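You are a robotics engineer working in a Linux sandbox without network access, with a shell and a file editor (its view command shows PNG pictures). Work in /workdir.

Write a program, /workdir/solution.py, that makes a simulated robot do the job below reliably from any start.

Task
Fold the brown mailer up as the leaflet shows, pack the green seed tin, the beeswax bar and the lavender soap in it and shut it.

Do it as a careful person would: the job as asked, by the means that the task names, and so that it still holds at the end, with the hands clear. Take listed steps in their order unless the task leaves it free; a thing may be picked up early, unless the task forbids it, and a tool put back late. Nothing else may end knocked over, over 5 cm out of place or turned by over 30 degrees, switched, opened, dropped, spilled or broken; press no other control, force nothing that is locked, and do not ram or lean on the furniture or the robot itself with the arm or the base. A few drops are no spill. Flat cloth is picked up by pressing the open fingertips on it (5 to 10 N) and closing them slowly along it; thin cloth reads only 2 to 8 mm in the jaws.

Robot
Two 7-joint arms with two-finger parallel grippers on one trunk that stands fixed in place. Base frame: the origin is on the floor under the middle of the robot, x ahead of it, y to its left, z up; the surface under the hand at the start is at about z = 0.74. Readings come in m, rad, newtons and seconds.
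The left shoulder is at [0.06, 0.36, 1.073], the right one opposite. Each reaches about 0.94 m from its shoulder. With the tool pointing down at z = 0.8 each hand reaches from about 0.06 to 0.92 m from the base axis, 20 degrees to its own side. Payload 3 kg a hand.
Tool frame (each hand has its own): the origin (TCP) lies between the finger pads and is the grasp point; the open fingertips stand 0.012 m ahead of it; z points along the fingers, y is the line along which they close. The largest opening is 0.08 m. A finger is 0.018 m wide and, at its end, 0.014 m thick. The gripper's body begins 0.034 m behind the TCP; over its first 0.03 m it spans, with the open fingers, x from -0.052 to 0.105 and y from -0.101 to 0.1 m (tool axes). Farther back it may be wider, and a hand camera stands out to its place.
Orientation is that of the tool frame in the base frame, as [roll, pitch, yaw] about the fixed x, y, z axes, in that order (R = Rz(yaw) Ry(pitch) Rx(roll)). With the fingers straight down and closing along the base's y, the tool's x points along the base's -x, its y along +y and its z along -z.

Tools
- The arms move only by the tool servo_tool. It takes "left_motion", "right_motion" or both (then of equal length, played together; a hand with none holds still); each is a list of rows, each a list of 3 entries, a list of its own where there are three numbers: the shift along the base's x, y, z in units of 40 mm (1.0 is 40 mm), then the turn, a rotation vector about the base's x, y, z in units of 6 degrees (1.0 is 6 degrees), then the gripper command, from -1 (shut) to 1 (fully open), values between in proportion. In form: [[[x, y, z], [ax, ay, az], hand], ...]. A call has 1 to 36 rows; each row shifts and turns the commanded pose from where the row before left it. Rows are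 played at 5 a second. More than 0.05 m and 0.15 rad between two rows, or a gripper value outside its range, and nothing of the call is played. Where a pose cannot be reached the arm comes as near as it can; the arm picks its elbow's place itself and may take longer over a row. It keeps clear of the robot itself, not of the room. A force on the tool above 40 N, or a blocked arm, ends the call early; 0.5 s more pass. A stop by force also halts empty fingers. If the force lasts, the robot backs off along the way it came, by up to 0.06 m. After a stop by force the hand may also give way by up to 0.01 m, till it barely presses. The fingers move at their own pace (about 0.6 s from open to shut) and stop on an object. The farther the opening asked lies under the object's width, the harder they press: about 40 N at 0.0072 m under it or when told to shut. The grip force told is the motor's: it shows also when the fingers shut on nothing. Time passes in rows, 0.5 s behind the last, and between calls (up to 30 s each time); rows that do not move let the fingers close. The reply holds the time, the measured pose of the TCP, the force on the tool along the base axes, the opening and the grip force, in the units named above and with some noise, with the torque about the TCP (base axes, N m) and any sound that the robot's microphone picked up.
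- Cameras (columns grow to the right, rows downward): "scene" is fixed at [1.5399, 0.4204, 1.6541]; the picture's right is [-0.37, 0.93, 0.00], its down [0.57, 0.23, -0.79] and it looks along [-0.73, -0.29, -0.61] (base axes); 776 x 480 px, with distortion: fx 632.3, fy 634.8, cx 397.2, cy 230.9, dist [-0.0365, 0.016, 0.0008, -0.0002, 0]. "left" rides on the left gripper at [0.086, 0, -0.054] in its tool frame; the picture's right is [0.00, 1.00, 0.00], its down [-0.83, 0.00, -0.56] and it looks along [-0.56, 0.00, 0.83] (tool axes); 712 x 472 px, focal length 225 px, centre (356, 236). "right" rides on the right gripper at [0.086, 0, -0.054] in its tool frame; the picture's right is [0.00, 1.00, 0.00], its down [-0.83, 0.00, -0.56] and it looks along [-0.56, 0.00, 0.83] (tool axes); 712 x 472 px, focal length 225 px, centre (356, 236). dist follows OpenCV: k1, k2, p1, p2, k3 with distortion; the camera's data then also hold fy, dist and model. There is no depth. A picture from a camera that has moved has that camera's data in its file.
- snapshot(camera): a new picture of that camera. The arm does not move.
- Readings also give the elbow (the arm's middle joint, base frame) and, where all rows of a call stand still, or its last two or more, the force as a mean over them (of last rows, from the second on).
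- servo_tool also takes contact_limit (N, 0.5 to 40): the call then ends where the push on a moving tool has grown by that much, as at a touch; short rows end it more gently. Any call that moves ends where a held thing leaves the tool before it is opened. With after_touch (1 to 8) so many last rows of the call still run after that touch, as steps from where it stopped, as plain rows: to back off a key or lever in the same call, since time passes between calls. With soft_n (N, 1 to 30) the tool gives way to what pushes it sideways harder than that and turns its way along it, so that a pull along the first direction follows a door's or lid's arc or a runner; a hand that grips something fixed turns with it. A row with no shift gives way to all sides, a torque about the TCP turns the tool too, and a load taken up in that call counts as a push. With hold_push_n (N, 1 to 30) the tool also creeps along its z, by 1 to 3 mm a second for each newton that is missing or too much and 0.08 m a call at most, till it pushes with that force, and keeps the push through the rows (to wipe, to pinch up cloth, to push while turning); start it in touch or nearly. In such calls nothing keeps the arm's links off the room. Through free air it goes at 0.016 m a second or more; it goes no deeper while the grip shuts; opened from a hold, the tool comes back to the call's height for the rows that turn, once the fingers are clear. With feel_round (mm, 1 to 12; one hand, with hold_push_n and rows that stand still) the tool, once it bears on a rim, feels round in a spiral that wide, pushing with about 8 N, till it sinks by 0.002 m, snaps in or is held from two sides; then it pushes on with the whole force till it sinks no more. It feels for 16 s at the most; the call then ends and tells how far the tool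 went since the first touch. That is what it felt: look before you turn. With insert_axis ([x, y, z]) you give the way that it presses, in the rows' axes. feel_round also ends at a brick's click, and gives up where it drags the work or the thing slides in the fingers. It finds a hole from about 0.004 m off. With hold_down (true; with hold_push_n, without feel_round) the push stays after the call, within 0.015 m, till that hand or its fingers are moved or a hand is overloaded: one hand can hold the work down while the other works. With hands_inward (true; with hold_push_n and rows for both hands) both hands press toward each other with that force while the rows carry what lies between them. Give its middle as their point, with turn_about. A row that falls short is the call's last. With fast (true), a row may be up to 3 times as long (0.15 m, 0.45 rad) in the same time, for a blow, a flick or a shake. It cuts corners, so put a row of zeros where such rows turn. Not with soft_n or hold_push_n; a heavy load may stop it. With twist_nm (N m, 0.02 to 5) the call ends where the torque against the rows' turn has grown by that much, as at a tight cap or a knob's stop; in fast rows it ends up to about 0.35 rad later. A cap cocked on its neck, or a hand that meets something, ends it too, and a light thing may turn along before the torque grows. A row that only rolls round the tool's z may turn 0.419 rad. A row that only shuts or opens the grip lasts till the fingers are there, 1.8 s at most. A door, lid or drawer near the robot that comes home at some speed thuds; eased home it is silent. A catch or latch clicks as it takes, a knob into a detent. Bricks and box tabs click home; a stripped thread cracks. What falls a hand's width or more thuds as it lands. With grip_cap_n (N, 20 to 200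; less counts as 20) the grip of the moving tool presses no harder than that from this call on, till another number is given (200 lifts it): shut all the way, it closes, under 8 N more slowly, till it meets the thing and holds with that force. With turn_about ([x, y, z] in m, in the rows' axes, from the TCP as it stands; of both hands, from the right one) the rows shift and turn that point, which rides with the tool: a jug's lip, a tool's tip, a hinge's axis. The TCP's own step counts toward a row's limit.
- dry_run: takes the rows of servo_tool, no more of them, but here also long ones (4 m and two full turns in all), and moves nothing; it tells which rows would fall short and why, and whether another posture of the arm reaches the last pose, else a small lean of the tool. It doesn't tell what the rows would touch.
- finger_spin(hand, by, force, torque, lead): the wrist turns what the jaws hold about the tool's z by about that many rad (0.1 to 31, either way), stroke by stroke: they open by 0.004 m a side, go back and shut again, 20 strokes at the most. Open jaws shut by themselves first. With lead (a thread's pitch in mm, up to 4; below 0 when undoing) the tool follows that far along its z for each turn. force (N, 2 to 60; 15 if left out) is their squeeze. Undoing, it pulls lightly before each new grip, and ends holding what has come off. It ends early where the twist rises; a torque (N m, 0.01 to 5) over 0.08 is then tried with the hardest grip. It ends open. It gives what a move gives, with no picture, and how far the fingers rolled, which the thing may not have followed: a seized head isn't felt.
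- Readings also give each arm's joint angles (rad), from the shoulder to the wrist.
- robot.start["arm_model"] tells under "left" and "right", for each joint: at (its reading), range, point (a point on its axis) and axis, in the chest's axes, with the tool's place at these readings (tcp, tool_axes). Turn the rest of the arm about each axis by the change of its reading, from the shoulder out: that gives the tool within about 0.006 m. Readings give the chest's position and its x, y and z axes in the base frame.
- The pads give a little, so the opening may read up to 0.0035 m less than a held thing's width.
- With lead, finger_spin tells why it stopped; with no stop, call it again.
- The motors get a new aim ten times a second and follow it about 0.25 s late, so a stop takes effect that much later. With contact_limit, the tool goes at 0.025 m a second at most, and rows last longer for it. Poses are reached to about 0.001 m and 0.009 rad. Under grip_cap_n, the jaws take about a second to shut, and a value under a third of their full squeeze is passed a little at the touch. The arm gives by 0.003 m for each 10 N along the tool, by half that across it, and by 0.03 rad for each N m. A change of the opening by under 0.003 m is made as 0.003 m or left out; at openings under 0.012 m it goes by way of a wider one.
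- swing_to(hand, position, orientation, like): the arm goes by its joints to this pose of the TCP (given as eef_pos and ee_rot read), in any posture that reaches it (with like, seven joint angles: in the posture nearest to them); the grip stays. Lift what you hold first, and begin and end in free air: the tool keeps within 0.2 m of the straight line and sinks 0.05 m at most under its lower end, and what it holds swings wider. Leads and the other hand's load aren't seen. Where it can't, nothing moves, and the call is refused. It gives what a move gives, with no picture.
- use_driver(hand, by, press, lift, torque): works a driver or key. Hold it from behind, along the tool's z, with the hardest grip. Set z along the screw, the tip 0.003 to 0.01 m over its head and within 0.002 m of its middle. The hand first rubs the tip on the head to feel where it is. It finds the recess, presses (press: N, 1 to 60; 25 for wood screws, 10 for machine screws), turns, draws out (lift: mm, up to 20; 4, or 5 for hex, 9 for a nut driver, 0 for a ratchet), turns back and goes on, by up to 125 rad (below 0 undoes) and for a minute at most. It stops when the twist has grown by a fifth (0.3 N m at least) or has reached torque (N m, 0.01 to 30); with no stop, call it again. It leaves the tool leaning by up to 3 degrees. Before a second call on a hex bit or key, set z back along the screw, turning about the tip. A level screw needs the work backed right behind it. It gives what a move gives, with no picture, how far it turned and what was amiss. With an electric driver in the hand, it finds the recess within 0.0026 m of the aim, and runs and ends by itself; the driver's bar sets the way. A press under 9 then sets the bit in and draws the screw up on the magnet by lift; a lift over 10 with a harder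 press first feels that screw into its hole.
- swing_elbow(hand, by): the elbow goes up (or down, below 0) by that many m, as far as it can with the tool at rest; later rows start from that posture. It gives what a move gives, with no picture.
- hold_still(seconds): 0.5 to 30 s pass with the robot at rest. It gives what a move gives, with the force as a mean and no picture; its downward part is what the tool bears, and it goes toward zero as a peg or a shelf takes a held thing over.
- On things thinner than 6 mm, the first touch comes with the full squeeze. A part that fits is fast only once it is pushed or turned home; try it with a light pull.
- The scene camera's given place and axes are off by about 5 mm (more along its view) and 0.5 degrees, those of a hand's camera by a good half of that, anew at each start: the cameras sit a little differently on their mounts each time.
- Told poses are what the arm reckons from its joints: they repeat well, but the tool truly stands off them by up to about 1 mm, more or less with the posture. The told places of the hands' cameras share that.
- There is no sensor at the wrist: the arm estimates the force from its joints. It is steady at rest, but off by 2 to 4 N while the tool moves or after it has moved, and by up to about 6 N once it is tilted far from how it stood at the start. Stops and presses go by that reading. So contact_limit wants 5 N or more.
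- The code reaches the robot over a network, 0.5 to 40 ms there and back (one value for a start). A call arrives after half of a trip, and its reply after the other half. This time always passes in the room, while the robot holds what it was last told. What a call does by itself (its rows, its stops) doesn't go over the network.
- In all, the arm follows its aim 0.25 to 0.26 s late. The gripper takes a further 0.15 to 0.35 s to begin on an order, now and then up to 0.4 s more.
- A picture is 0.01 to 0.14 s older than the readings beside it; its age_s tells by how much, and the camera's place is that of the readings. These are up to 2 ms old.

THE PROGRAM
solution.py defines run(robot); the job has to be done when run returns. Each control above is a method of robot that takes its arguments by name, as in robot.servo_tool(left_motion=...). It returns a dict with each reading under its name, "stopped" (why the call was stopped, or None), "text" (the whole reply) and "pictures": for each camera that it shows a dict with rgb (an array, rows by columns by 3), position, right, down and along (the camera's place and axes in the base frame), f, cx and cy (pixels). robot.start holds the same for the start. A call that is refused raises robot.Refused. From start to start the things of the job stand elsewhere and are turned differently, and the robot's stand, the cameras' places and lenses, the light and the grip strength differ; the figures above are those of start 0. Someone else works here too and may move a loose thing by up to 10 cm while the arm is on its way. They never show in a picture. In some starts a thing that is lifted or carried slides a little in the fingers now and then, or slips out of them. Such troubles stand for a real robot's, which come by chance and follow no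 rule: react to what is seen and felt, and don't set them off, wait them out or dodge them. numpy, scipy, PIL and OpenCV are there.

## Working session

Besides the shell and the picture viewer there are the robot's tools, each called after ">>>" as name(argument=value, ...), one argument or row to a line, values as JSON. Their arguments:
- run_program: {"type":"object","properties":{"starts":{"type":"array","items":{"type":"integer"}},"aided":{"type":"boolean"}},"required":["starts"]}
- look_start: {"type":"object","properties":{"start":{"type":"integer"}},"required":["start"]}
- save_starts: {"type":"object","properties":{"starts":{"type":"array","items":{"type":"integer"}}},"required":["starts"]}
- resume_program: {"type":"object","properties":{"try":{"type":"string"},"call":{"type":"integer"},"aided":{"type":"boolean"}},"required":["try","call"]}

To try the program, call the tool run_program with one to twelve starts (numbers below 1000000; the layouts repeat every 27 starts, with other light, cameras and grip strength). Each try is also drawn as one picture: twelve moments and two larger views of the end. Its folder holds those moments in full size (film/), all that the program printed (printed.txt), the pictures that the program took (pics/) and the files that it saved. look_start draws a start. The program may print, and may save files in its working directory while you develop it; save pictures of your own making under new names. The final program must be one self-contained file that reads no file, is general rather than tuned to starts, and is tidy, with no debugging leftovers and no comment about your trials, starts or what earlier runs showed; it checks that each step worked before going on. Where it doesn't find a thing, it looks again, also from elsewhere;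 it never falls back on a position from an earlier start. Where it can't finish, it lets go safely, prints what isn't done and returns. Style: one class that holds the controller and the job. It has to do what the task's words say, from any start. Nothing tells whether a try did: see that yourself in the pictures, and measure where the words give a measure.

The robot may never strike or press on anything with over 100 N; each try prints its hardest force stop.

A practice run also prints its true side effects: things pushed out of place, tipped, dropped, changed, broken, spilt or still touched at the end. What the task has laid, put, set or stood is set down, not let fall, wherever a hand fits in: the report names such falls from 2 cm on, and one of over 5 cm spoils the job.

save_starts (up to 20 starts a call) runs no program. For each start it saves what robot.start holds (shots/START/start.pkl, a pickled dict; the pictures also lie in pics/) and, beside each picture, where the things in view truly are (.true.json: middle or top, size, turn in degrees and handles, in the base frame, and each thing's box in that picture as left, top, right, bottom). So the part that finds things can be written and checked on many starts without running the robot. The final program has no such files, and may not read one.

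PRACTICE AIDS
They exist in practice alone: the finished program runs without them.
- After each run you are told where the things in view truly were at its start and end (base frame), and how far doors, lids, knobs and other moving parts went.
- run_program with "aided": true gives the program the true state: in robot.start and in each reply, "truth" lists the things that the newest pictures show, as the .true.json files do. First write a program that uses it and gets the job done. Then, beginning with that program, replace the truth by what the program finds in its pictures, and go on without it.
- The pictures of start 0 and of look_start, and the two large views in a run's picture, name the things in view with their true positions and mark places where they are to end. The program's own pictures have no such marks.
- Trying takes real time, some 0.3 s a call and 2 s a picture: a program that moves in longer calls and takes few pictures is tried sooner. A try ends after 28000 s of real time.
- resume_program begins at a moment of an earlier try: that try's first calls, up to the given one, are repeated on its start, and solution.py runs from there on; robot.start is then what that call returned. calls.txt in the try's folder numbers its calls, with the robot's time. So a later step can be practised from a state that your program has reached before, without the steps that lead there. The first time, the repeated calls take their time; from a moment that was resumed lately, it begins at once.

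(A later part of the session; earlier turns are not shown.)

```bash
cd /workdir && cat sm.sh lg.sh; for s in 25 4 7 12 15 10 0 3; do echo "#### $s"; grep -E "TROUBLE|STOP|REFUSED|FAILED|tries [2-9]|heard:.*(thud|crack)" runs/074_start$s/log.txt | cut -c1-260; done
```

```text
#!/bin/bash
date; ./lg.sh 220 $1 | grep "^/\|^==\|^--\|TROUBLE\|STOP\|REFUSED\|heard\|PACKED" | grep -v "set_down.*as was asked" | sed 's/ est .*//; s/(the readings.*//; s/; the command.*//'
#!/bin/bash
d=$(ls -d /workdir/runs/* | sort -V | tail -1); [ -n "$2" ] && d=$(ls -d /workdir/runs/$2*); echo $d; sed 's/  */ /g; s/\[ /[/g; s/\. / /g; s/\.\]/]/g' $d/log.txt | cut -c1-${1:-200}
#### 25
  24 32s set_down:1032<clear_table:1054<tried:1777 r [-282.4  -48.1    5.7] e[0.5 0.8 1.7] F[-1.3  0.6  1.5] g39.4  STOP stopped in row 4 (right hand): the force on the tool changed by as much as was asked; the commanded pose now l
  40 58s set_down:1032<clear_table:1054<tried:1777 l [-374.  -151.3    9.7] e[0.5 0.  4.6] F[-0.1 -0.5 -0.2] g65.3  STOP stopped in row 4 (left hand): the force on the tool changed by as much as was asked; the commanded pose now li
  55 79s set_down:1032<clear_table:1054<tried:1777 l [106.6 -77.2  13. ] e[ 0.3 -0.4  6. ] F[0.8 0.6 0.5] g42.5  STOP stopped in row 4 (left hand): the force on the tool changed by as much as was asked; the commanded pose now li
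  69 98s set_down:1032<clear_table:1054<tried:1777 l [-285.9   29.6    6.4] e[ 0.2 -0.3  2.4] F[ 0.1 -0.7  2. ] g42.4  STOP stopped in row 4 (left hand): the force on the tool changed by as much as was asked; the commanded pose now li
== ok raising the front wall tries 2 real 130s
  234 370s fold_walls:1458<tried:1777 l [ 0.6 33.5 37.1] e[ 0.6 16.1 16.2] F[-2.2  1.9  5.2] g0.0 | r [ -9.1 -20.9   6. ] e[0.9 1.1 7.8] F[-0.8 -1.5  0.2] g0.0 bw=121 lid=-6 y=270 STOP stopped in row 25 (right hand): the force on the tool passed its limit at 4
  366 661s grip:448<roll_side:1581<tried:1777 l [-89.3  -0.8  20.7] e[-0.8 -0.8 -0.3] F[ 0.5 -0.8 -0.2] g15.4 lwt=70 liw=106 y=308 STOP stopped in row 1 (left hand): the held thing left the tool; the commanded pose is now the measured one
  432 762s grip:448<roll_side:1581<tried:1777 r [88.1 -0.5 22.6] e[-0.4 -0.5  1.6] F[-0.9 -1.3  2.5] g14.2 rwt=74 riw=99 y=310 STOP stopped in row 1 (right hand): the held thing left the tool; the commanded pose is now the measured one
  540 950s pick:1009<put_in:1110<pack:1097 l [ 295.7 -207.2   16.5] e[0.3 1.1 9.7] F[ 0.2 -1.5  1.3] g61.6  STOP stopped in row 4 (left hand): the force on the tool changed by as much as was asked; the commanded pose now li
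  547 956s pick:1009<put_in:1110<pack:1097 l [ 295.8 -208.3   16.8] e[ 0.3  0.1 10.1] F[ 0.7 -0.6  1.2] g61.7  STOP stopped in row 5 (left hand): the force on the tool changed by as much as was asked; the commanded pose now li
  554 961s pick:1009<put_in:1110<pack:1097 l [ 295.7 -208.6   17.1] e[ 0.2 -0.  10.3] F[ 0.6 -2.2  1. ] g61.7  STOP stopped in row 4 (left hand): the force on the tool passed its limit at 40 N (the readings are from after the 
TROUBLE RuntimeError('stopped in row 4 (left hand): the force on the tool passed its limit at 40 N (the readings are from after the stop); the commanded pose is now the measured one') move:420<go:431<pick:1009<put_in:1110<pack:1097
== ok packing the lavender soap tries 2 real 68s
#### 4
  39 60s set_down:1032<clear_table:1054<tried:1777 l [-200.2  126.7    9.8] e[0.9 0.3 2.8] F[ 0.7 -0.5  0.2] g33.6  STOP stopped in row 4 (left hand): the force on the tool changed by as much as was asked; the commanded pose now li
  116 156s rub_front_up:1389<fold_front:1401<tried:1777 l [-24.8  14.4   6. ] e[0.8 1.3 7.8] F[-2.3  1.2  1.1] g0.0 | r [  31.8 -111.1   29. ] e[ 1.8 -6.3 -4. ] F[-0.8 -0.9 -0.6] g0.0 fw=10 y=83 yaw=0 STOP stopped in row 19 (left hand): the force on the tool p
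== ok raising the front wall tries 2 real 155s
  200 327s crease_back:1434<tried:1777 r [ 60.  -53.6  37.2] e[0.  0.3 1.8] F[-1.8 -1.1 -0.3] g2.6 fw=86 bw=47 y=-12 tilt=0 STOP stopped in row 14 (right hand): the force on the tool passed its limit at 40 N (the readings are from after th
TROUBLE RuntimeError('stopped in row 14 (right hand): the force on the tool passed its limit at 40 N (the readings are from after the stop); the commanded pose is now the measured one') move:420<go:431<work:435<crease_back:1434
  375 689s grip:448<roll_side:1581<tried:1777 l [-87.3  -0.7  22.4] e[ 1.2 -0.7  1.4] F[ 1.3  0.1 -0.3] g13.6 lwt=73 liw=100 y=44 STOP stopped in row 1 (left hand): the held thing left the tool; the commanded pose is now the measured one
  423 767s grip:448<roll_side:1581<tried:1777 r [90.1  1.1 22.7] e[1.6 1.1 1.7] F[ 1.2 -1.2 -1.6] g15.4 rwt=70 riw=109 y=44 STOP stopped in row 1 (right hand): the held thing left the tool; the commanded pose is now the measured one
#### 7
  32 45s set_down:1032<clear_table:1054<tried:1777 l [244.9 -91.6   5.9] e[ 0.4 -0.7  1.9] F[-0.2 -0.1  0.5] g39.4  STOP stopped in row 4 (left hand): the force on the tool changed by as much as was asked; the commanded pose now li
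  45 61s clear_table:1053<tried:1777 l [-58.3 222.5  46.7] e[-28.8  47.5  25.2] F[-1.4  0.4 -1.2] g17.5 barX=750 barY=15 STOP stopped in row 7 (left hand): the held thing left the tool; the commanded pose is now the measured one
TROUBLE RuntimeError('the beeswax bar slipped out of the jaws') still_held:1025<clear_table:1053
  71 97s set_down:1032<clear_table:1054<tried:1777 l [263.1  -3.4   6. ] e[ 0.1 -0.4  2. ] F[-0.5 -0.5  1.3] g33.5  STOP stopped in row 4 (left hand): the force on the tool changed by as much as was asked; the commanded pose now li
  85 117s set_down:1032<clear_table:1054<tried:1777 l [-187.7   37.2   11.5] e[ 0.4 -0.2  4.4] F[-1.8 -1.2  1.2] g60.8  STOP stopped in row 4 (left hand): the force on the tool changed by as much as was asked; the commanded pose now li
  100 138s set_down:1032<clear_table:1054<tried:1777 l [220.3  87.    5.7] e[0.3 1.  1.7] F[-0.3 -0.1  2.4] g42.5  STOP stopped in row 4 (left hand): the force on the tool changed by as much as was asked; the commanded pose now li
== ok making room tries 2 real 141s
== ok raising the front wall tries 2 real 112s
  275 427s fold_walls:1458<tried:1777 l [ 1.5 33.7 37.8] e[ 1.5 16.2 16.8] F[-1.  -0.4  3.5] g0.0 | r [ -8.9 -22.4   5.9] e[ 1.1 -0.4  8. ] F[ 0.5  0.7 -3.8] g0.0 bw=120 lid=-5 y=189 STOP stopped in row 25 (right hand): the force on the tool passed its limit a
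#### 12
  24 32s set_down:1032<clear_table:1054<tried:1777 r [ 360.3 -208.5    6.4] e[-0.2  0.5  2.4] F[-0.5  0.8  0.8] g39.5  STOP stopped in row 4 (right hand): the force on the tool changed by as much as was asked; the commanded pose now l
  92 116s rub_front_up:1389<fold_front:1401<tried:1777 l [-24.7  14.8   6.4] e[1.3 2.2 8.2] F[-0.4 -1.3  1.2] g2.3 | r [  31.  -113.3   25.7] e[ 1.  -8.2 -6.2] F[0.2 0.9 0.2] g0.0 fw=8 y=112 STOP stopped in row 17 (left hand): the force on the tool passed its 
== ok raising the front wall tries 2 real 162s
  338 626s grip:448<roll_side:1581<tried:1777 l [-84.4  -1.   21.1] e[ 0.6 -1.   0.1] F[-0.1 -2.   0.4] g31.9 low=89 lwt=91 liw=64 STOP stopped in row 1 (left hand): the held thing left the tool; the commanded pose is now the measured one
  340 628s grip:448<roll_side:1581<tried:1777 l [-89.2   0.3  22.3] e[-0.7  0.3  1.3] F[-2.1 -2.9  3.8] g9.1 low=90 lwt=70 liw=110 STOP stopped in row 1 (left hand): the held thing left the tool; the commanded pose is now the measured one
  387 704s insist:1605<roll_side:1580<tried:1777 r [86.  -0.6 21.6] e[-2.5 -0.6  0.6] F[-0.9 -0.5  0.2] g22.4 rwt=95 riw=67 y=51 STOP stopped in row 1 (right hand): the held thing left the tool; the commanded pose is now the measured one
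  389 706s grip:448<roll_side:1581<tried:1777 r [90.1  0.3 22. ] e[1.6 0.3 1. ] F[-2.1 -1.1  0.3] g15.2 rwt=80 riw=100 STOP stopped in row 1 (right hand): the held thing left the tool; the commanded pose is now the measured one
#### 15
  32 40s set_down:1032<clear_table:1054<tried:1777 r [-259.9  159.     6.6] e[0.1 0.9 2.6] F[-1.5  0.3 -0.1] g39.5  STOP stopped in row 4 (right hand): the force on the tool changed by as much as was asked; the commanded pose now l
  48 65s set_down:1032<clear_table:1054<tried:1777 l [-201.1  260.2    7.2] e[ 1.2 -0.4  3.2] F[-1.2 -1.4  1.6] g33.3  STOP stopped in row 4 (left hand): the force on the tool changed by as much as was asked; the commanded pose now li
  62 84s set_down:1032<clear_table:1054<tried:1777 l [152.2 -42.6  12.5] e[-0.9  0.2  5.5] F[ 0.6 -1.3  0.3] g42.3  STOP stopped in row 4 (left hand): the force on the tool changed by as much as was asked; the commanded pose now li
  76 106s set_down:1032<clear_table:1054<tried:1777 l [-290.8  241.4    6.2] e[-0.3  0.4  2.2] F[-0.6 -0.8  0.4] g42.3  STOP stopped in row 4 (left hand): the force on the tool changed by as much as was asked; the commanded pose now li
== ok raising the front wall tries 2 real 124s
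  368 669s insist:1605<roll_side:1580<tried:1777 l [-84.3  -0.3  21. ] e[ 4.2 -0.3  0. ] F[ 4.3  1.1 -0.9] g22.0 lwt=91 liw=72 STOP stopped in row 1 (left hand): the held thing left the tool; the commanded pose is now the measured one
  535 962s take_hold:1213<fold_tuck:1646<tried:1777 l [-69.3  63.6 138.3] e[-11.3  -5.4  -3.1] F[-2.3  0.6 -1.7] g36.0 llw=129 x=585 y=195 yaw=-104 STOP stopped in row 5 (left hand): the force on the tool changed by as much as was asked; the commanded pose now
TROUBLE RuntimeError('the fingers came down on the card') take_hold:1214<fold_tuck:1646
TROUBLE RuntimeError('the jaws missed the card') take_hold:1217<fold_tuck:1646
== ok folding the tuck flap tries 3 real 212s
#### 10
  24 35s set_down:1032<clear_table:1054<tried:1777 l [-147.5  100.    12.8] e[ 0.2 -0.1  5.8] F[ 0.1 -1.  -1.8] g42.6  STOP stopped in row 4 (left hand): the force on the tool changed by as much as was asked; the commanded pose now li
  53 75s set_down:1032<clear_table:1054<tried:1777 l [-172.4   11.9   12.6] e[-0.5 -0.1  5.6] F[ 1.  -2.5 -1. ] g33.6  STOP stopped in row 4 (left hand): the force on the tool changed by as much as was asked; the commanded pose now li
  67 96s set_down:1032<clear_table:1054<tried:1777 l [146.4 212.9   6.6] e[-0.  -0.1  2.6] F[ 1.5 -1.1  1.6] g33.3  STOP stopped in row 4 (left hand): the force on the tool changed by as much as was asked; the commanded pose now li
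  137 198s rub_front_up:1389<fold_front:1401<tried:1777 l [-22.9  13.5   6.2] e[ 1.  -0.1  8. ] F[ 0.5  1.5 -0.1] g0.0 | r [  31.3 -120.3    0.6] e[  1.3 -14.9 -32.2] F[ 0.1 -0.7  0.6] g0.0 y=176 STOP stopped in row 2 (left hand): the force on the tool passed 
== ok raising the front wall tries 2 real 121s
  233 388s fold_walls:1458<tried:1777 l [ 1.6 32.1 37.4] e[ 1.6 14.7 16.5] F[1.4 2.7 0.3] g0.0 | r [ -8.  -21.3   6.7] e[2.  0.7 8.5] F[-1.6 -1.7  2.7] g0.0 bw=120 lid=-6 x=463 y=205 STOP stopped in row 26 (right hand): the force on the tool passed its limit a
  366 673s grip:448<roll_side:1581<tried:1777 l [-89.4   0.4  22.4] e[-0.9  0.4  1.4] F[ 0.3  0.1 -0.2] g9.3 low=90 lwt=70 liw=110 y=220 STOP stopped in row 1 (left hand): the held thing left the tool; the commanded pose is now the measured one
530 REFUSED swing_to it found no way there; nothing moved travel:521<put_in:1112<pack:1097
531 REFUSED swing_to it found no way there; nothing moved travel:521<put_in:1112<pack:1097
533 REFUSED swing_to it found no way there; nothing moved travel:521<put_in:1112<pack:1097
534 REFUSED swing_to it found no way there; nothing moved travel:521<put_in:1112<pack:1097
535 REFUSED swing_to it found no way there; nothing moved travel:521<put_in:1112<pack:1097
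536 REFUSED swing_to it found no way there; nothing moved travel:521<put_in:1112<pack:1097
538 REFUSED swing_to it found no way there; nothing moved travel:521<travel:535<put_in:1112
539 REFUSED swing_to it found no way there; nothing moved travel:521<travel:535<put_in:1112
540 REFUSED swing_to it found no way there; nothing moved travel:521<travel:535<put_in:1112
541 REFUSED swing_to it found no way there; nothing moved travel:521<travel:535<put_in:1112
542 REFUSED swing_to it found no way there; nothing moved travel:521<travel:535<put_in:1112
543 REFUSED swing_to it found no way there; nothing moved travel:521<travel:535<put_in:1112
TROUBLE RuntimeError('no free way for the left hand') travel:533<travel:535<come:539<put_in:1112<pack:1097
  547 970s set_down:1032<recover:1762<recover:1899 l [  86.4 -395.1    6.4] e[0.4 0.  2.1] F[ 0.1 -2.  -2.8] g39.4  STOP stopped in row 1 (left hand): the force on the tool changed by as much as was asked; the commanded pose now li
TROUBLE in recover RuntimeError('no free way for the left hand') travel:533<travel:535<park:553<recover:1769
TROUBLE in recover RuntimeError('no free way for the left hand') travel:533<travel:535<park:553<recover:1769
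TROUBLE in recover RuntimeError('no free way for the left hand') travel:533<travel:535<park:553<recover:1769
TROUBLE in recover RuntimeError('no free way for the left hand') travel:533<travel:535<park:553<recover:1769
== FAILED packing the lavender soap tries 1 real 54s
#### 0
  23 29s clear_table:1053<tried:1777 l [301.1 -87.8  43.3] e[-52.   -0.8  26.9] F[0.1 0.3 0.5] g30.0 soapX=372 soapY=104 STOP stopped in row 7 (left hand): the held thing left the tool; the commanded pose is now the measured one
TROUBLE RuntimeError('stopped in row 7 (left hand): the held thing left the tool; the commanded pose is now the measured one') still_held:1027<clear_table:1053
  49 60s set_down:1032<clear_table:1054<tried:1777 l [353.  -86.5   6.2] e[0.3 0.8 2.2] F[-1.   0.6  1.9] g39.3  STOP stopped in row 4 (left hand): the force on the tool changed by as much as was asked; the commanded pose now li
  64 84s set_down:1032<clear_table:1054<tried:1777 r [287.8 155.4   7.1] e[-0.5 -0.1  3.1] F[1.3 0.3 1.4] g33.5  STOP stopped in row 4 (right hand): the force on the tool changed by as much as was asked; the commanded pose now l
  78 104s set_down:1032<clear_table:1054<tried:1777 r [-66.6  88.1  12.4] e[-0.6  0.4  5.3] F[-0.4  2.1  1.3] g42.6  STOP stopped in row 4 (right hand): the force on the tool changed by as much as was asked; the commanded pose now l
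  91 121s clear_table:1053<tried:1777 r [340.3  84.4  21.8] e[0.7 0.1 5.4] F[-0.4 -0.5  1.2] g27.4 tinX=294 tinY=-58 STOP stopped in row 24 (right hand): the held thing left the tool; the commanded pose is now the measured one
TROUBLE RuntimeError('stopped in row 24 (right hand): the held thing left the tool; the commanded pose is now the measured one') still_held:1027<clear_table:1053
== ok making room tries 2 real 141s
  122 155s push_round:1361<lay_out:1320<tried:1777 l [139.9 -88.6   0.4] e[ 78.   81.6 -89.9] F[-0.1  0.1 -0.1] g0.6 | r [12.  32.6  4. ] e[-1.7  1.1  3.5] F[1.  2.3 1.7] g0.0 x=572 y=61 yaw=169 STOP stopped in row 11 (left hand): the force on the tool passed 
TROUBLE RuntimeError('stopped in row 11 (left hand): the force on the tool passed its limit at 40 N (the readings are from after the stop); the commanded pose is now the measured one') move:420<go:431<push_round:1361<lay_out:1320
== ok laying the blank out tries 2 real 210s
  217 282s fold_front:1408<tried:1777 l [-23.2  15.1   8.1] e[1.6 3.1 9.9] F[-1.2  3.8  6.1] g0.1 | r [  32.7 -101.8   28.7] e[  2.7 -73.6   0.1] F[ 1.7 -3.7 -1. ] g0.0 fw=28 bw=3 x=564 y=-8 yaw=4 tilt=3 STOP stopped in row 15 (left hand): the force on the too
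  450 754s insist:1605<roll_side:1582<tried:1777 r [89.4 -0.9 20.4] e[-1.1 -0.9 -0.6] F[-0.2 -0.2  1.8] g14.7 rwt=70 riw=105 STOP stopped in row 1 (right hand): the held thing left the tool; the commanded pose is now the measured one
  452 756s grip:448<roll_side:1583<tried:1777 r [90.5 -0.4 21.4] e[ 0.  -0.4  0.4] F[ 0.4 -0.8  1.9] g9.2 rwt=73 riw=108 STOP stopped in row 1 (left hand): the force on the tool passed its limit at 40 N (the readings are from after the 
TROUBLE RuntimeError('stopped in row 1 (left hand): the force on the tool passed its limit at 40 N (the readings are from after the stop); the commanded pose is now the measured one') move:420<go:431<grip:448<roll_side:1583
== ok locking a side wall tries 3 real 416s
#### 3
  24 41s set_down:1032<clear_table:1054<tried:1777 r [-291.6  -16.     8.1] e[-0.9  0.1  2. ] F[-1.4  1.   3. ] g33.6  STOP stopped in row 4 (right hand): the force on the tool changed by as much as was asked; the commanded pose now l
  39 68s set_down:1032<clear_table:1054<tried:1777 l [ -82.1 -319.9    8.7] e[ 0.1 -0.4  2.6] F[-1.6  0.8 -0.3] g60.5  STOP stopped in row 4 (left hand): the force on the tool changed by as much as was asked; the commanded pose now li
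  92 137s rub_front_up:1389<fold_front:1401<tried:1777 l [-25.5  14.6   5.9] e[1.  1.7 7.7] F[0.6 1.9 0.2] g10.1 | r [  31.3 -110.8   27.1] e[ 1.3 -6.5 -4.8] F[ 0.9  1.6 -0.9] g0.0 fw=8 y=-19 yaw=1 STOP stopped in row 19 (left hand): the force on the tool pass
== ok raising the front wall tries 2 real 163s
  310 614s grip:448<roll_side:1581<tried:1777 l [-85.7   0.3  21.3] e[-0.7  0.3  0.3] F[-4.  -1.1  0.6] g17.4 low=90 lwt=77 liw=91 STOP stopped in row 1 (left hand): the held thing left the tool; the commanded pose is now the measured one
```

View /workdir/runs/074_start10/film.png

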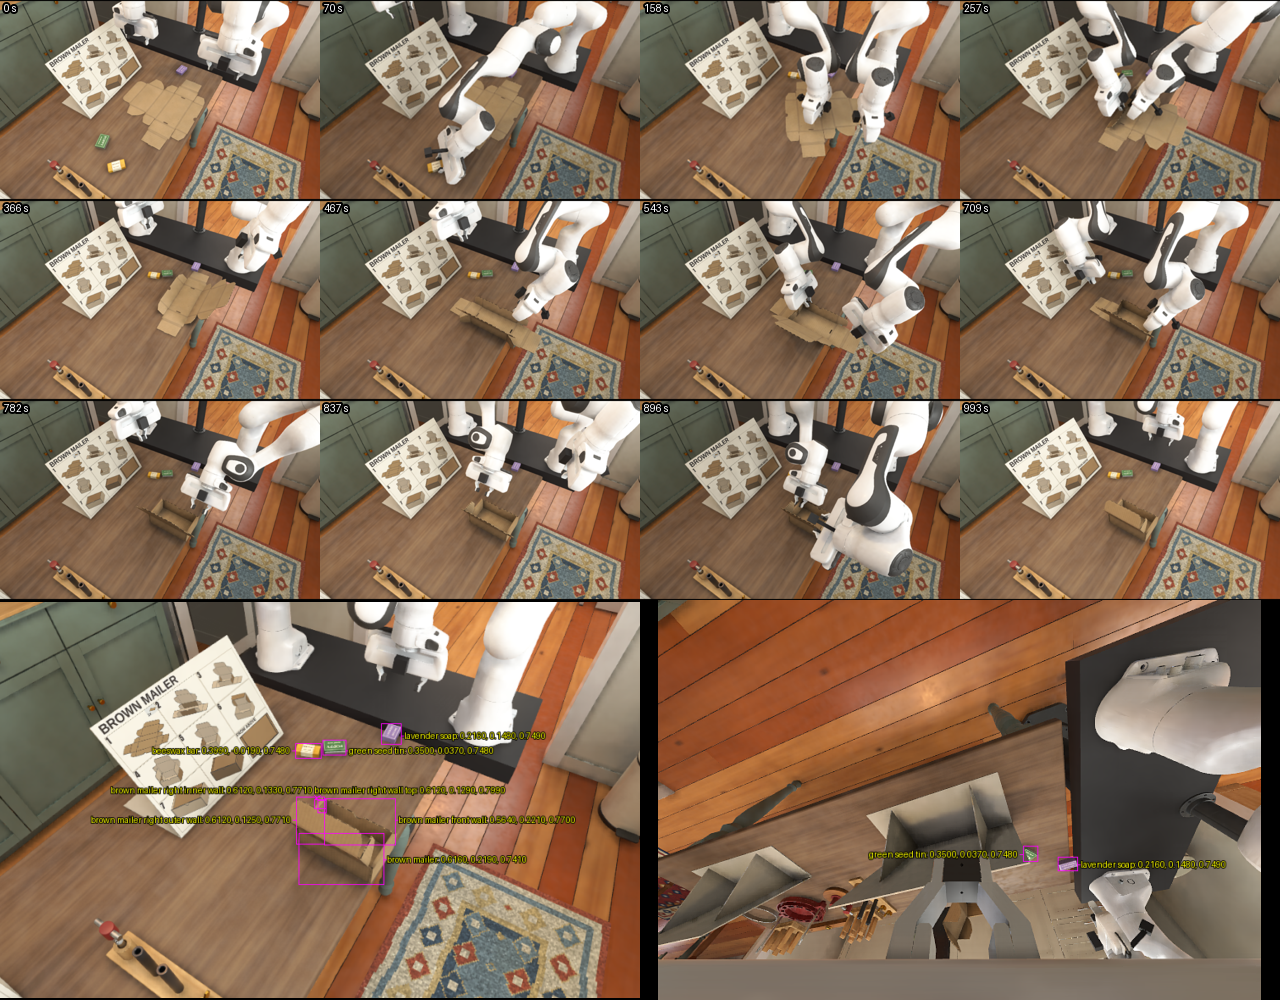

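```bash
cd /workdir && ./lg.sh 230 074_start10 | sed -n '1,75p' | grep -E "SEEK|PLAN|GOOD|==|soap" ; ./lg.sh 250 074_start10 | sed -n '/step 13/,$p'; sed -n '505,575p' runs/074_start10/calls.txt | cut -c1-330 | grep -n swing | head -20
```

```text
== step 0 finding the things at call 0
 1 1s survey:1734<tried:1777 l [521.1 356.8 330.5] e[0.1 -0.3 0.5] F[-0.3 -0.2 -0.4] g80.0 | r [484.4 -43.2 330.2] e[0.5 -0.3 0.2] F[0 -0.2 1.2] g80.0 x=545 y=191 yaw=180 tinX=851 tinY=13 barX=904 barY=130 soapX=284 soapY=92 leafl
 12 SEEK green seed tin [852.4 15 0 ] 18 ERR [1.4 2 0 ] 0 t0
 12 SEEK lavender soap [284.6 91.7 0 ] 176 ERR [0.6 -0.3 0 ] 0 t0
 12 SEEK beeswax bar [905.3 130.7 0 ] 140 ERR [1.3 0.7 0 ] 2 t0
 PLAN (array([560 , 179.2, 0 ]), np.int64(0)) from [546.2 191.2 -180 ] leaflet (array([584., -118., 0]), -180) err [-2 1.5 -873 ]
-- finding the things: x=545 y=191 yaw=180 tinX=851 tinY=13 barX=904 barY=130 soapX=284 soapY=92 leafletX=582 leafletY=-213 est [546.2 191.2 -180 0 0 0 0 0 0 0 0 0 0 0 0 0 0 0 0 ]
== ok finding the things tries 1 real 34s
== step 1 making room at call 12
 16 GOOD green seed tin [850 15 0] 18 moved 2.7 ERR [-1 2 0] -0 t0
 18 GOOD green seed tin [849.3 14.9 0 ] 18 moved 0.7 ERR [-1.7 1.9 0 ] -0 t0
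 20 GOOD green seed tin [849.5 15 0 ] 18 moved 0.3 ERR [-1.5 2 0 ] -0 t0
 27 GOOD green seed tin [694.3 92.8 0 ] -55 moved 9.5 ERR [0.3 3.8 0 ] -0 t4
 31 GOOD green seed tin [696 86.2 0 ] -55 moved 6.9 ERR [2 -2.8 0 ] -0 t4
 33 GOOD green seed tin [696.7 85.2 0 ] -55 moved 1.3 ERR [2.7 -3.8 0 ] 0 t4
 35 GOOD green seed tin [697.3 84.7 0 ] -55 moved 0.9 ERR [3.3 -4.3 0 ] -0 t4
 42 GOOD green seed tin [350.8 34.8 0 ] -55 moved 1.4 ERR [0.8 -2.2 0 ] -0 t0
 43 63s travel:521<pick:1005<clear_table:1046 l [-354.6 57.2 79.2] e F[-1.7 -1.2 -3.6] g58.6 soapX=277 soapY=149 
 45 GOOD beeswax bar [903.4 132.7 0 ] 139 moved 3.4 ERR [-0.6 2.7 0 ] 1 t0
 47 GOOD beeswax bar [903.5 132.4 0 ] 139 moved 0.6 ERR [-0.5 2.4 0 ] 1 t0
 49 GOOD beeswax bar [903.4 132.5 0 ] 139 moved 0.1 ERR [-0.6 2.5 0 ] 1 t0
 56 GOOD beeswax bar [721.4 174.7 3 ] 109 moved 1.6 ERR [0.4 2.7 0 ] -0 t0
 59 GOOD beeswax bar [720.7 170 3 ] 109 moved 4.9 ERR [-0.3 -2 0 ] 0 t0
 61 GOOD beeswax bar [721.1 169.1 3 ] 110 moved 1.1 ERR [0.1 -2.9 0 ] 1 t0
 63 GOOD beeswax bar [720.9 169.6 3 ] 109 moved 0.6 ERR [-0.1 -2.4 0 ] 0 t0
 70 GOOD beeswax bar [398.5 -20.6 0 ] 110 moved 2.4 ERR [-0.5 -1.6 0 ] 0 t0
-- making room: x=545 y=191 yaw=180 tinX=350 tinY=37 barX=399 barY=-19 soapX=277 soapY=149 leafletX=582 leafletY=-213 est [546.2 191.2 -180 0 0 0 0 0 0 0 0 0 0 0 0 0 0 0 0 ]
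== ok making room tries 1 real 101s
== step 2 laying the blank out at call 70
== step 13 packing the lavender soap at call 514
 515 940s travel:521<park:553<make_way:544 r [570.7 -73.5 315.3] e F[-0.3 0.2 1.1] g0.0 
 516 942s travel:521<pick:1005<put_in:1110 l [140.2 -326.9 76.9] e F[1.5 0.1 0.2] g0.0 
 517 943s travel:529<pick:1005<put_in:1110 l [139.6 -326.5 76.7] e[-0.5 0.2 -0 ] F[0.2 -0.2 0 ] g62.4 
 520 SEEK lavender soap [215.3 149.7 0 ] 9 ERR [-0.7 0.7 0 ] 2 t0
 520 GOOD lavender soap [215.3 149.7 0 ] 189 moved 96.7 ERR [-0.7 0.7 0 ] 2 t0
 521 948s travel:521<pick:1005<put_in:1110 l [84.8 -397.9 76.8] e F[-1.9 0.2 -0.6] g62.4 
 522 GOOD lavender soap [217.2 149 0 ] 187 moved 2.7 ERR [1.2 -0 0 ] 0 t0
 523 949s pick:1008<put_in:1110<pack:1097 l [85.8 -394.8 30.5] e[0.3 0.7 -0.2] F[-0.7 -1.6 -2.6] g62.4 
 524 GOOD lavender soap [216.9 148.5 0 ] 187 moved 0.6 ERR [0.9 -0.5 0 ] 0 t0
 525 951s pick:1009<put_in:1110<pack:1097 l [85.9 -395.3 6.5] e[-0.1 0.4 -0.2] F[-1.5 -0.8 -2.1] g62.4 
 526 GOOD lavender soap [216.6 149.1 0 ] 187 moved 0.8 ERR [0.6 0.1 0 ] 0 t0
 527 953s grip:448<pick:1011<put_in:1110 l [85.9 -395.1 6.6] e[-0.1 0.6 -0.1] F[-2.1 -0.7 -1.9] g39.4 
 528 954s pick:1012<put_in:1110<pack:1097 l [86.3 -395.3 19.1] e[0.3 0.3 0.4] F[-1.4 0.7 -2.9] g39.4 
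 529 955s rise:445<put_in:1111<pack:1097 l [86 -396.3 88.4] e[-0 -0.6 -0.3] F[-2.4 -1.3 -2.3] g39.4 
530 REFUSED swing_to it found no way there; nothing moved travel:521<put_in:1112<pack:1097
531 REFUSED swing_to it found no way there; nothing moved travel:521<put_in:1112<pack:1097
 532 957s travel:520<put_in:1112<pack:1097 l [85.9 -395.3 149.1] e[-0.1 0.4 0.4] F[-0.5 -0.3 -2.9] g39.4 
533 REFUSED swing_to it found no way there; nothing moved travel:521<put_in:1112<pack:1097
534 REFUSED swing_to it found no way there; nothing moved travel:521<put_in:1112<pack:1097
535 REFUSED swing_to it found no way there; nothing moved travel:521<put_in:1112<pack:1097
536 REFUSED swing_to it found no way there; nothing moved travel:521<put_in:1112<pack:1097
 537 958s travel:521<travel:534<put_in:1112 r [705.6 -167.9 400.2] e F[1.4 -1.1 0.7] g0.0 
538 REFUSED swing_to it found no way there; nothing moved travel:521<travel:535<put_in:1112
539 REFUSED swing_to it found no way there; nothing moved travel:521<travel:535<put_in:1112
540 REFUSED swing_to it found no way there; nothing moved travel:521<travel:535<put_in:1112
541 REFUSED swing_to it found no way there; nothing moved travel:521<travel:535<put_in:1112
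542 REFUSED swing_to it found no way there; nothing moved travel:521<travel:535<put_in:1112
543 REFUSED swing_to it found no way there; nothing moved travel:521<travel:535<put_in:1112
TROUBLE RuntimeError('no free way for the left hand') travel:533<travel:535<come:539<put_in:1112<pack:1097
-- packing the lavender soap: fw=90 bw=90 lid=-27 tf=52 rfe=89 rbe=90 row=90 rwt=90 riw=89 rlw=96 lfe=89 lbe=89 low=90 lwt=90 liw=90 llw=96 x=616 y=219 yaw=-92 tinX=350 tinY=37 barX=399 barY=-19 soapX=216 soapY=148 leafletX=582 leafletY=-213 est [616
 544 960s recover:1756<recover:1899<tried:1777 l [86 -394.7 148.8] e[-0 0.5 -0.1] F[0.8 -0.4 -1 ] g39.4 | r [705.4 -168 400.2] e[-0.2 -0 -0 ] F[1.5 -0.5 1.1] g0.0 
 545 962s wait:451<recover:1757<recover:1899 l [86 -394.7 148.8] e[-0 0.5 -0.1] F[0.9 -0.2 -1 ] g39.4 | r [705.4 -167.9 400.2] e[-0.2 0.1 -0 ] F[1.3 -0.6 1.2] g0.0 
 546 969s set_down:1032<recover:1762<recover:1899 l [86.2 -395.2 8.6] e[0.2 -0.1 4.3] F[0.7 -2 -3 ] g39.4 
 547 970s set_down:1032<recover:1762<recover:1899 l [86.4 -395.1 6.4] e[0.4 0 2.1] F[0.1 -2 -2.8] g39.4 STOP stopped in row 1 (left hand): the force on the tool changed by as much as was asked; the commanded pose now li
 548 971s grip:448<set_down:1033<recover:1762 l [86.4 -395.1 6.4] e[-0 -0 -0] F[0.1 -2.5 -2.6] g55.4 
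 549 973s rise:445<set_down:1034<recover:1762 l [86.2 -394.8 66.6] e[-0.2 0.3 0.2] F[0.7 -0.5 -3.3] g55.4 
 550 975s rise:445<recover:1768<recover:1899 l [86.2 -394.7 162.6] e[-0.2 0.5 -33.8] F[0.6 -0.5 -3.5] g55.4 left hand out of reach, approached as far as the arm can: row 7 (row 7: joint 5, 6 at its end (1 is at the shoulder); short by 0.018 m and 0.0
 551 976s travel:521<travel:534<park:553 r [705.7 -168.3 400.3] e F[0.5 0 0.4] g0.0 
TROUBLE in recover RuntimeError('no free way for the left hand') travel:533<travel:535<park:553<recover:1769
 552 977s recover:1756<recover:1899<tried:1777 l [86.3 -394.7 162.7] e[0 0 0] F[0.8 -0.6 -3.4] g55.4 | r [705.7 -168.3 400.3] e[0 0 0] F[0.4 -0.2 0.3] g0.0 
 553 978s wait:451<recover:1757<recover:1899 l [86.3 -394.7 162.7] e[0 0 0] F[0.7 -0.5 -3.4] g55.4 | r [705.7 -168.3 400.3] e[0 0 0] F[0.5 -0.1 0.4] g0.0 
 554 979s grip:448<let_go:474<recover:1764 l [86.3 -394.7 162.7] e[0 0 0] F[0.8 -0.6 -3.5] g71.4 
 555 980s let_go:475<recover:1764<recover:1899 l [85.6 -395.3 164.3] e[-1 5.9 -78.1] F[0.9 0.1 -2.9] g71.4 left hand out of reach, approached as far as the arm can: row 2 (row 2: joint 5, 6 at its end (1 is at the shoulder); short by 0.008 m and 0.0 
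 556 981s rise:445<recover:1768<recover:1899 l [85.5 -395.5 165.3] e[-0.1 -0.2 -129 ] F[0.3 0.1 -2.6] g71.4 left hand out of reach, approached as far as the arm can: row 1 (row 1: joint 5, 6 at its end (1 is at the shoulder); short by 0.015 m and 0.0
 557 982s travel:521<travel:534<park:553 r [705.7 -168.3 400.3] e F[2.4 -0.3 -0.2] g0.0 
TROUBLE in recover RuntimeError('no free way for the left hand') travel:533<travel:535<park:553<recover:1769
 558 983s recover:1756<recover:1899<tried:1777 l [85.4 -395.4 165.3] e[0 0 0] F[0.2 0.3 -2.6] g71.4 | r [705.7 -168.3 400.3] e[0 0 0] F[2.5 -0.3 -0.1] g0.0 
 559 984s wait:451<recover:1757<recover:1899 l [85.4 -395.4 165.3] e[0 0 0] F[0.2 0.2 -2.6] g71.4 | r [705.7 -168.3 400.3] e[0 0 0] F[2.4 -0.3 -0.1] g0.0 
 560 985s grip:448<let_go:474<recover:1764 l [85.4 -395.4 165.4] e[-0 -0 0] F[-0.3 0.5 -3.4] g80.0 
 561 986s let_go:475<recover:1764<recover:1899 l [85.5 -395.2 167.3] e[0.4 7.1 -77.8] F[-0.3 0.9 -3.8] g80.0 left hand out of reach, approached as far as the arm can: row 2 (row 2: joint 5, 6 at its end (1 is at the shoulder); short by 0.008 m and 0.
 562 987s rise:445<recover:1768<recover:1899 l [85.7 -395 168.5] e[0.2 0.2 -128.8] F[-1.4 1.3 -4.3] g80.0 left hand out of reach, approached as far as the arm can: row 1 (row 1: joint 5, 6 at its end (1 is at the shoulder); short by 0.015 m and 0.0 r
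 563 988s travel:521<travel:534<park:553 r [705.6 -168.3 400.3] e F[1.6 -0.1 -0.5] g0.0 
TROUBLE in recover RuntimeError('no free way for the left hand') travel:533<travel:535<park:553<recover:1769
 564 988s recover:1756<recover:1899<tried:1777 l [85.4 -395.1 168.5] e[0 0 -0.1] F[-0.9 1.6 -4.2] g80.0 | r [705.6 -168.3 400.3] e[0 0 0] F[1.6 -0.2 -0.5] g0.0 
 565 990s wait:451<recover:1757<recover:1899 l [85.4 -395.1 168.6] e[0 0 0] F[-0.9 1.7 -4.2] g80.0 | r [705.6 -168.3 400.3] e[0 0 0] F[1.8 -0.1 -0.4] g0.0 
 566 990s grip:448<let_go:474<recover:1764 l [85.4 -395.1 168.6] e[0 0 0] F[-0.8 1.6 -4.4] g80.0 
 567 992s let_go:475<recover:1764<recover:1899 l [84.6 -395.8 170.1] e[0.8 7.1 -78.1] F[-0.9 1.9 -3.9] g80.0 left hand out of reach, approached as far as the arm can: row 2 (row 2: joint 5, 6 at its end (1 is at the shoulder); short by 0.008 m and 0.
 568 992s rise:445<recover:1768<recover:1899 l [84.8 -395.7 171.2] e[0.2 0.1 -128.9] F[-0.5 1.2 -3.1] g80.0 left hand out of reach, approached as far as the arm can: row 1 (row 1: joint 5, 6 at its end (1 is at the shoulder); short by 0.015 m and 0.0
 569 993s travel:521<travel:534<park:553 r [705.6 -168.3 400.3] e F[1.1 0.9 -0.6] g0.0 
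TROUBLE in recover RuntimeError('no free way for the left hand') travel:533<travel:535<park:553<recover:1769
== FAILED packing the lavender soap tries 1 real 54s
6:510 930.8 s swing_to
7:511 934.8 s swing_to
11:515 939.6 s swing_to
12:516 942.2 s swing_to
17:521 947.9 s swing_to
27:531 958.2 s swing_to
35:539 976.0 s swing_to
41:545 981.8 s swing_to
47:551 987.5 s swing_to
53:557 993.0 s swing_to
```

```bash
cd /workdir && for s in 25 12; do ./lg.sh 250 074_start$s | sed -n '/step 3 /,/step 4 /p'; done
```

```text
== step 3 raising the front wall at call 111
 112 146s travel:521<pin:1371<fold_front:1399 l [-25 10.9 91.2] e F[-0.6 0.3 -0.9] g0.0 
 115 LOOK look:909<pin:1372<fold_front:1399 1s [225, -61] moved [-0.1 -0.2 0.1] ERR [-0.6 -0.3 0 ] 
 116 148s pin:1373<fold_front:1399<tried:1777 l [-25.1 12.9 10.6] e[-0.1 0.9 -0.4] F[-0.6 -1.2 0.6] g0.0 
 117 150s press:460<pin:1374<fold_front:1399 l [-25.2 12.9 5.5] e[-0.2 0.9 7.3] F[-5.2 -0.1 21.1] g0.0 
 118 150s press:460<pin:1374<fold_front:1399 l [-25.2 12.9 5.5] e[-0.2 0.9 7.3] F[-5.3 -0.2 21.2] g0.0 
 119 153s travel:521<rub_front_up:1381<fold_front:1401 r [29.5 -129.4 60.2] e F[-1.5 1 0.7] g0.0 
 122 LOOK look:909<rub_front_up:1382<fold_front:1401 1s [139, -46] moved [-0.1 -0.3 -0.1] ERR [-0.7 -0.6 -0.1] 
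 123 156s rub_front_up:1383<fold_front:1401<tried:1777 r [30.2 -129.4 8.7] e[0.2 0.1 0.5] F[-1.6 -0.3 3 ] g0.0 
 124 157s rub_front_up:1384<fold_front:1401<tried:1777 r [30.1 -129.5 -0.2] e[0.1 0 2.6] F[-3.3 -1.6 7.6] g0.0 
 125 159s rub_front_up:1386<fold_front:1401<tried:1777 r [31.3 -120.5 0.5] e[1.3 -3 0.5] F[-2.2 -6.2 3.4] g0.0 
 126 164s rub_front_up:1389<fold_front:1401<tried:1777 r [32.8 -109.7 31.1] e[2.8 -5.2 -0.6] F[1.1 -7.6 2.4] g0.0 fw=32 y=221 
 127 167s wait:451<rub_front_up:1390<fold_front:1401 l [-24.7 15.1 5.4] e[0.2 2.8 7.2] F[-5.2 2.7 20.4] g0.0 | r [32.8 -109.4 31.4] e[2.8 -4.8 -0.3] F[0.9 -7.4 2.8] g0.0 
 128 170s rub_front_up:1391<fold_front:1401<tried:1777 r [30.9 -129.9 57.1] e[0.9 0.6 0.2] F[-1.2 0.1 2.6] g0.0 fw=13 
 129 173s travel:521<fold_front:1406<tried:1777 r [29.2 -131.5 52.3] e F[-1.6 -0.3 1.7] g0.0 
 130 174s fold_front:1407<tried:1777 r [30 -131.6 1.5] e[0 -0.1 -0.4] F[-0.7 0.6 2.3] g0.0 
 131 181s fold_front:1408<tried:1777 r [29.8 -28.3 28.7] e[-0.2 -0.1 0 ] F[-2.1 -1.1 1.5] g0.0 
 132 188s wait:451<fold_front:1409<tried:1777 l [-24.5 14.9 5.5] e[0.4 2.6 7.3] F[-4.6 1.8 20 ] g0.0 | r [29.9 -28.3 28.8] e[-0.1 -0.1 0.1] F[-2 -1.1 1.4] g0.0 
 133 191s fold_front:1410<tried:1777 r [29.4 -106.5 73.6] e[-0.6 0.5 -1 ] F[0.3 -0.9 2.3] g0.0 
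 134 193s lift_off:467<fold_front:1412<tried:1777 l [-25.6 12.9 79.8] e[-0.7 0.7 -0.2] F[-0.5 0.1 -2.1] g0.0 
 135 195s travel:521<park:553<fold_front:1413 l [-56.1 201.3 315.2] e F[-0 -0.3 -2.9] g0.0 
 136 197s travel:521<park:553<fold_front:1413 r [-63.3 -199.4 315.2] e F[-2.5 0.2 2 ] g0.0 
 139 LOOK look:909<fold_front:1414<tried:1777 1s [309, -109] moved [1.3 2.7 1.3] fw=13 ERR [-0.7 -0.5 0 ] 
-- raising the front wall: fw=14 x=569 y=221 yaw=2 tinX=312 tinY=154 barX=296 barY=-46 soapX=345 soapY=84 leafletX=602 leafletY=-114 est [568.7 220.3 2.3 13.4 -0.4 0.1 -0.3 -0.6 -1.3 -1.1 1.3 0.4 0.8 -0.7 0.5 -0.2 1 -0.9 1.4]
 140 201s travel:521<pin:1371<fold_front:1399 l [-25.1 12.3 90.9] e F[-1.2 0 -1.1] g0.0 
 143 LOOK look:909<pin:1372<fold_front:1399 1s [235, 223] moved [-0.2 -0.1 0 ] ERR [-0.9 -0.6 0.1] 
 144 204s pin:1373<fold_front:1399<tried:1777 l [-25.2 11.6 11.7] e[-0.2 -0.4 0.7] F[-0.8 -1.6 0 ] g0.0 
 145 205s press:460<pin:1374<fold_front:1399 l [-25.1 11.9 5.4] e[-0.1 -0.1 7.2] F[-6.1 0.2 20.3] g0.0 
 146 206s press:460<pin:1374<fold_front:1399 l [-25 11.9 5.4] e[-0 -0.1 7.3] F[-6.3 0.1 20.3] g0.0 
 147 208s travel:521<fold_front:1406<tried:1777 r [29.4 -131.4 51.8] e F[-1.2 0.5 2.2] g0.0 
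 148 209s fold_front:1407<tried:1777 r [30.1 -131.4 2.4] e[0.1 0.1 0.5] F[-0.9 -1.5 0.9] g0.0 
 149 216s fold_front:1408<tried:1777 r [31.1 -28.1 31.4] e[1.1 0.1 2.8] F[0 -2.3 3.6] g0.0 fw=132 
 150 223s wait:451<fold_front:1409<tried:1777 l [-24.6 13 5.3] e[0.4 1 7.2] F[-5.7 1.4 19.7] g0.0 | r [31.1 -28 31.3] e[1.1 0.2 2.7] F[0.3 -1.8 3.4] g0.0 
 151 226s fold_front:1410<tried:1777 r [30 -106.4 74.8] e[-0 0.5 0.2] F[-1.5 -0.7 1.8] g0.0 fw=77 x=571 
 152 228s lift_off:467<fold_front:1412<tried:1777 l [-25.2 12.2 79.8] e[-0.2 0.2 -0.2] F[-1.4 -0.1 -1.5] g0.0 
 153 230s travel:521<park:553<fold_front:1413 l [-52 202.3 314.6] e F[-1 -1.4 -2.6] g0.0 
 154 232s travel:521<park:553<fold_front:1413 r [-68.1 -197.5 315.1] e F[-1.5 0.8 0.7] g0.0 
 157 LOOK look:909<fold_front:1414<tried:1777 1s [329, -60] moved [1.5 2.1 0.9] fw=77 ERR [-0.3 -0.1 0 ] 
-- raising the front wall: fw=77 x=570 y=222 yaw=3 tinX=312 tinY=154 barX=296 barY=-46 soapX=345 soapY=84 leafletX=602 leafletY=-114 est [570.1 222.3 3.3 77 0.6 -1 -0 0.5 -0.9 0.4 0.2 -0.7 0.4 -0.2 0.4 1 0.2 -2.2 1.3]
== ok raising the front wall tries 2 real 130s
== step 4 creasing the back wall at call 157
== step 3 raising the front wall at call 77
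 78 99s travel:521<pin:1371<fold_front:1399 l [-24.8 11.5 90.9] e F[-0.5 -0.1 0.2] g0.0 
 81 LOOK look:909<pin:1372<fold_front:1399 1s [209, -40] moved [-0.1 0.5 0 ] ERR [0.2 -0.2 -0 ] 
 82 102s pin:1373<fold_front:1399<tried:1777 l [-25.7 12.6 10.9] e[-0.7 0.6 -0.1] F[-1.5 -0.2 1.2] g0.0 
 83 103s press:460<pin:1374<fold_front:1399 l [-24.9 12.8 5.8] e[0.1 0.8 7.6] F[-9 2.4 19.3] g0.0 
 84 104s press:460<pin:1374<fold_front:1399 l [-25 12.8 5.8] e[0 0.8 7.6] F[-8.3 2.2 19.5] g0.0 
 85 107s travel:521<rub_front_up:1381<fold_front:1401 r [29.8 -129.2 60.1] e F[-0.1 -0.5 2 ] g0.0 
 88 LOOK look:909<rub_front_up:1382<fold_front:1401 1s [93, 26] moved [0.9 -0.7 -0.2] ERR [0.9 -0.7 -0.2] 
 89 109s rub_front_up:1383<fold_front:1401<tried:1777 r [29.8 -130.2 8.4] e[-0.2 -0.7 0.2] F[0.9 -0.1 1.2] g0.0 
 90 111s rub_front_up:1384<fold_front:1401<tried:1777 r [29.7 -130 -0.4] e[-0.3 -0.5 2.4] F[-0.4 -0.7 5.1] g0.0 
 91 113s rub_front_up:1386<fold_front:1401<tried:1777 r [30.8 -121.1 0 ] e[0.8 -3.6 0.2] F[0.5 -6.4 1.5] g0.0 
 92 116s rub_front_up:1389<fold_front:1401<tried:1777 l [-24.7 14.8 6.4] e[1.3 2.2 8.2] F[-0.4 -1.3 1.2] g2.3 | r [31 -113.3 25.7] e[1 -8.2 -6.2] F[0.2 0.9 0.2] g0.0 fw=8 y=112 STOP stopped in row 17 (left hand): the force on the tool passed its limi
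 93 118s rub_front_up:1389<fold_front:1401<tried:1777 l [-24.4 14.5 6 ] e[1.5 2 7.8] F[-6 4.3 18.6] g0.0 
 94 119s rub_front_up:1389<fold_front:1401<tried:1777 r [30.7 -105.5 31.4] e[0.7 -0.4 -0.5] F[1.2 -0.1 0.5] g0.0 
 95 123s wait:451<rub_front_up:1390<fold_front:1401 l [-24.4 14.4 6 ] e[1.5 1.9 7.8] F[-5.6 4.1 18.3] g0.0 | r [30.4 -105.7 31.6] e[0.4 -0.6 -0.3] F[1.1 0.8 0.8] g0.0 
 96 125s rub_front_up:1391<fold_front:1401<tried:1777 r [30.3 -130.8 56.2] e[0.3 -0.3 -0.7] F[0.8 1.2 -0.4] g0.0 
 97 128s travel:521<fold_front:1406<tried:1777 r [30.1 -131.3 52.1] e F[0.2 0.2 0.1] g0.0 
 98 130s fold_front:1407<tried:1777 r [29.4 -131.6 2 ] e[-0.6 -0.1 0.1] F[0.2 0.8 1.6] g0.0 
 99 137s fold_front:1408<tried:1777 r [29.6 -28.5 28.8] e[-0.4 -0.3 0.1] F[0.7 -0.1 1.5] g0.0 
 100 144s wait:451<fold_front:1409<tried:1777 l [-24.3 14.2 6 ] e[1.6 1.7 7.8] F[-4.9 3.5 17.9] g0.0 | r [29.9 -28.6 29 ] e[-0.1 -0.4 0.3] F[0.7 0.1 1.3] g0.0 
 101 147s fold_front:1410<tried:1777 r [29.6 -107.3 74.6] e[-0.4 -0.4 -0 ] F[-1 0.4 0.3] g0.0 
 102 148s lift_off:467<fold_front:1412<tried:1777 l [-26.6 13 79.9] e[-0.7 0.4 -0.1] F[-1.8 0.2 -0.3] g0.0 
 103 151s travel:521<park:553<fold_front:1413 l [-141.8 197.2 315 ] e F[0.3 0.9 0.4] g0.0 
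 104 154s travel:521<park:553<fold_front:1413 r [-133.6 -203 315.2] e F[0.7 -0.7 1.2] g0.0 
 107 LOOK look:909<fold_front:1414<tried:1777 1s [268, -42] moved [-0.5 2.9 1.2] fw=8 ERR [-0.1 -0.4 0 ] 
-- raising the front wall: fw=8 x=657 y=111 tinX=644 tinY=582 barX=755 barY=548 soapX=565 soapY=-126 est [656.7 110.4 0 8 1 -1.4 1.4 0.3 0.8 0.7 0.1 -0.6 0.5 -0.3 -1.6 -0.5 -0.1 -0.4 1.5]
 108 158s travel:521<pin:1371<fold_front:1399 l [-25.4 12.2 91 ] e F[-0.4 -0.9 -1.4] g0.0 
 111 LOOK look:909<pin:1372<fold_front:1399 1s [209, 209, -1] moved [0.2 0.3 0.1] ERR [0.2 -0 0.1] 
 112 161s pin:1373<fold_front:1399<tried:1777 l [-24.6 11.3 11.7] e[0.4 -0.7 0.7] F[-3.1 0 0.2] g0.0 
 113 162s press:460<pin:1374<fold_front:1399 l [-24.3 11.7 5.9] e[0.7 -0.3 7.7] F[-5.9 0.7 18.6] g0.0 
 114 163s press:460<pin:1374<fold_front:1399 l [-24.2 11.8 5.9] e[0.8 -0.2 7.7] F[-5.4 0.7 18.5] g0.0 
 115 166s travel:521<rub_front_up:1381<fold_front:1401 r [29.7 -129.4 60.3] e F[-0.2 -0.5 0.3] g0.0 
 118 LOOK look:909<rub_front_up:1382<fold_front:1401 1s [107, -19] moved [1 -0.2 -0.2] ERR [1 -0.2 -0.1] 
 119 168s rub_front_up:1383<fold_front:1401<tried:1777 r [30.1 -129.9 8.7] e[0.1 -0.4 0.5] F[0.8 0.6 0.3] g0.0 
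 120 170s rub_front_up:1384<fold_front:1401<tried:1777 r [30.3 -130.1 -0.2] e[0.3 -0.6 2.6] F[-2 -2.4 7.1] g0.0 
 121 172s rub_front_up:1386<fold_front:1401<tried:1777 r [30.9 -120.5 0.3] e[0.9 -3 0.3] F[0.1 -5.2 -0.2] g0.0 
 122 176s rub_front_up:1389<fold_front:1401<tried:1777 r [30.8 -107.3 30.1] e[0.8 -2.7 -1.6] F[1.4 -4.8 -1.6] g0.0 fw=39 yaw=1 
 123 179s wait:451<rub_front_up:1390<fold_front:1401 l [-24.9 12.8 6 ] e[1.1 0.7 7.8] F[-5.7 2.9 18.6] g0.0 | r [30.8 -107.1 30.4] e[0.8 -2.5 -1.3] F[1.4 -4.6 -1.3] g0.0 
 124 182s rub_front_up:1391<fold_front:1401<tried:1777 r [29.9 -130.6 57 ] e[-0.1 -0 0.1] F[-0.5 1.5 -0.4] g0.0 fw=19 
 125 185s travel:521<fold_front:1406<tried:1777 r [29.9 -131.4 52.4] e F[0.2 -0.1 1.3] g0.0 
 126 186s fold_front:1407<tried:1777 r [29 -131.8 1.6] e[-1 -0.3 -0.3] F[0.6 0.5 1 ] g0.0 
 127 194s fold_front:1408<tried:1777 r [30.6 -28.3 31.3] e[0.6 -0.1 2.6] F[0.4 -4.8 4.6] g0.0 fw=130 y=114 
 128 200s wait:451<fold_front:1409<tried:1777 l [-24.5 14.1 5.8] e[1.5 2 7.6] F[-5.7 4.5 18.2] g0.0 | r [30.7 -28 31 ] e[0.7 0.2 2.4] F[1.1 -4.4 4.3] g0.0 
 129 203s fold_front:1410<tried:1777 r [29.4 -106.6 73.7] e[-0.6 0.4 -0.9] F[0.4 0.1 0.3] g0.0 fw=76 
 130 205s lift_off:467<fold_front:1412<tried:1777 l [-25.9 12.1 80.7] e[0.1 -0 0.7] F[0.1 -1.3 0.7] g0.0 
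 131 208s travel:521<park:553<fold_front:1413 l [-139.2 199.5 315.2] e F[-1.1 1.5 1.4] g0.0 
 132 210s travel:521<park:553<fold_front:1413 r [-137.4 -200.1 315.7] e F[0.9 0.4 -0.1] g0.0 
 135 LOOK look:909<fold_front:1414<tried:1777 2s [291, 291, 290] moved [0 3.4 1.5] fw=75 ERR [0.4 -0.5 -0.3] 
-- raising the front wall: fw=76 x=658 y=114 yaw=2 tinX=644 tinY=582 barX=755 barY=548 soapX=565 soapY=-126 est [658 113.9 1.4 75.3 0.5 -1.1 1.6 0.8 0.4 0.4 -0.2 -1.1 0.6 -1.6 -1.4 -0.6 0.3 -0.3 1.6]
== ok raising the front wall tries 2 real 162s
== step 4 creasing the back wall at call 135
```

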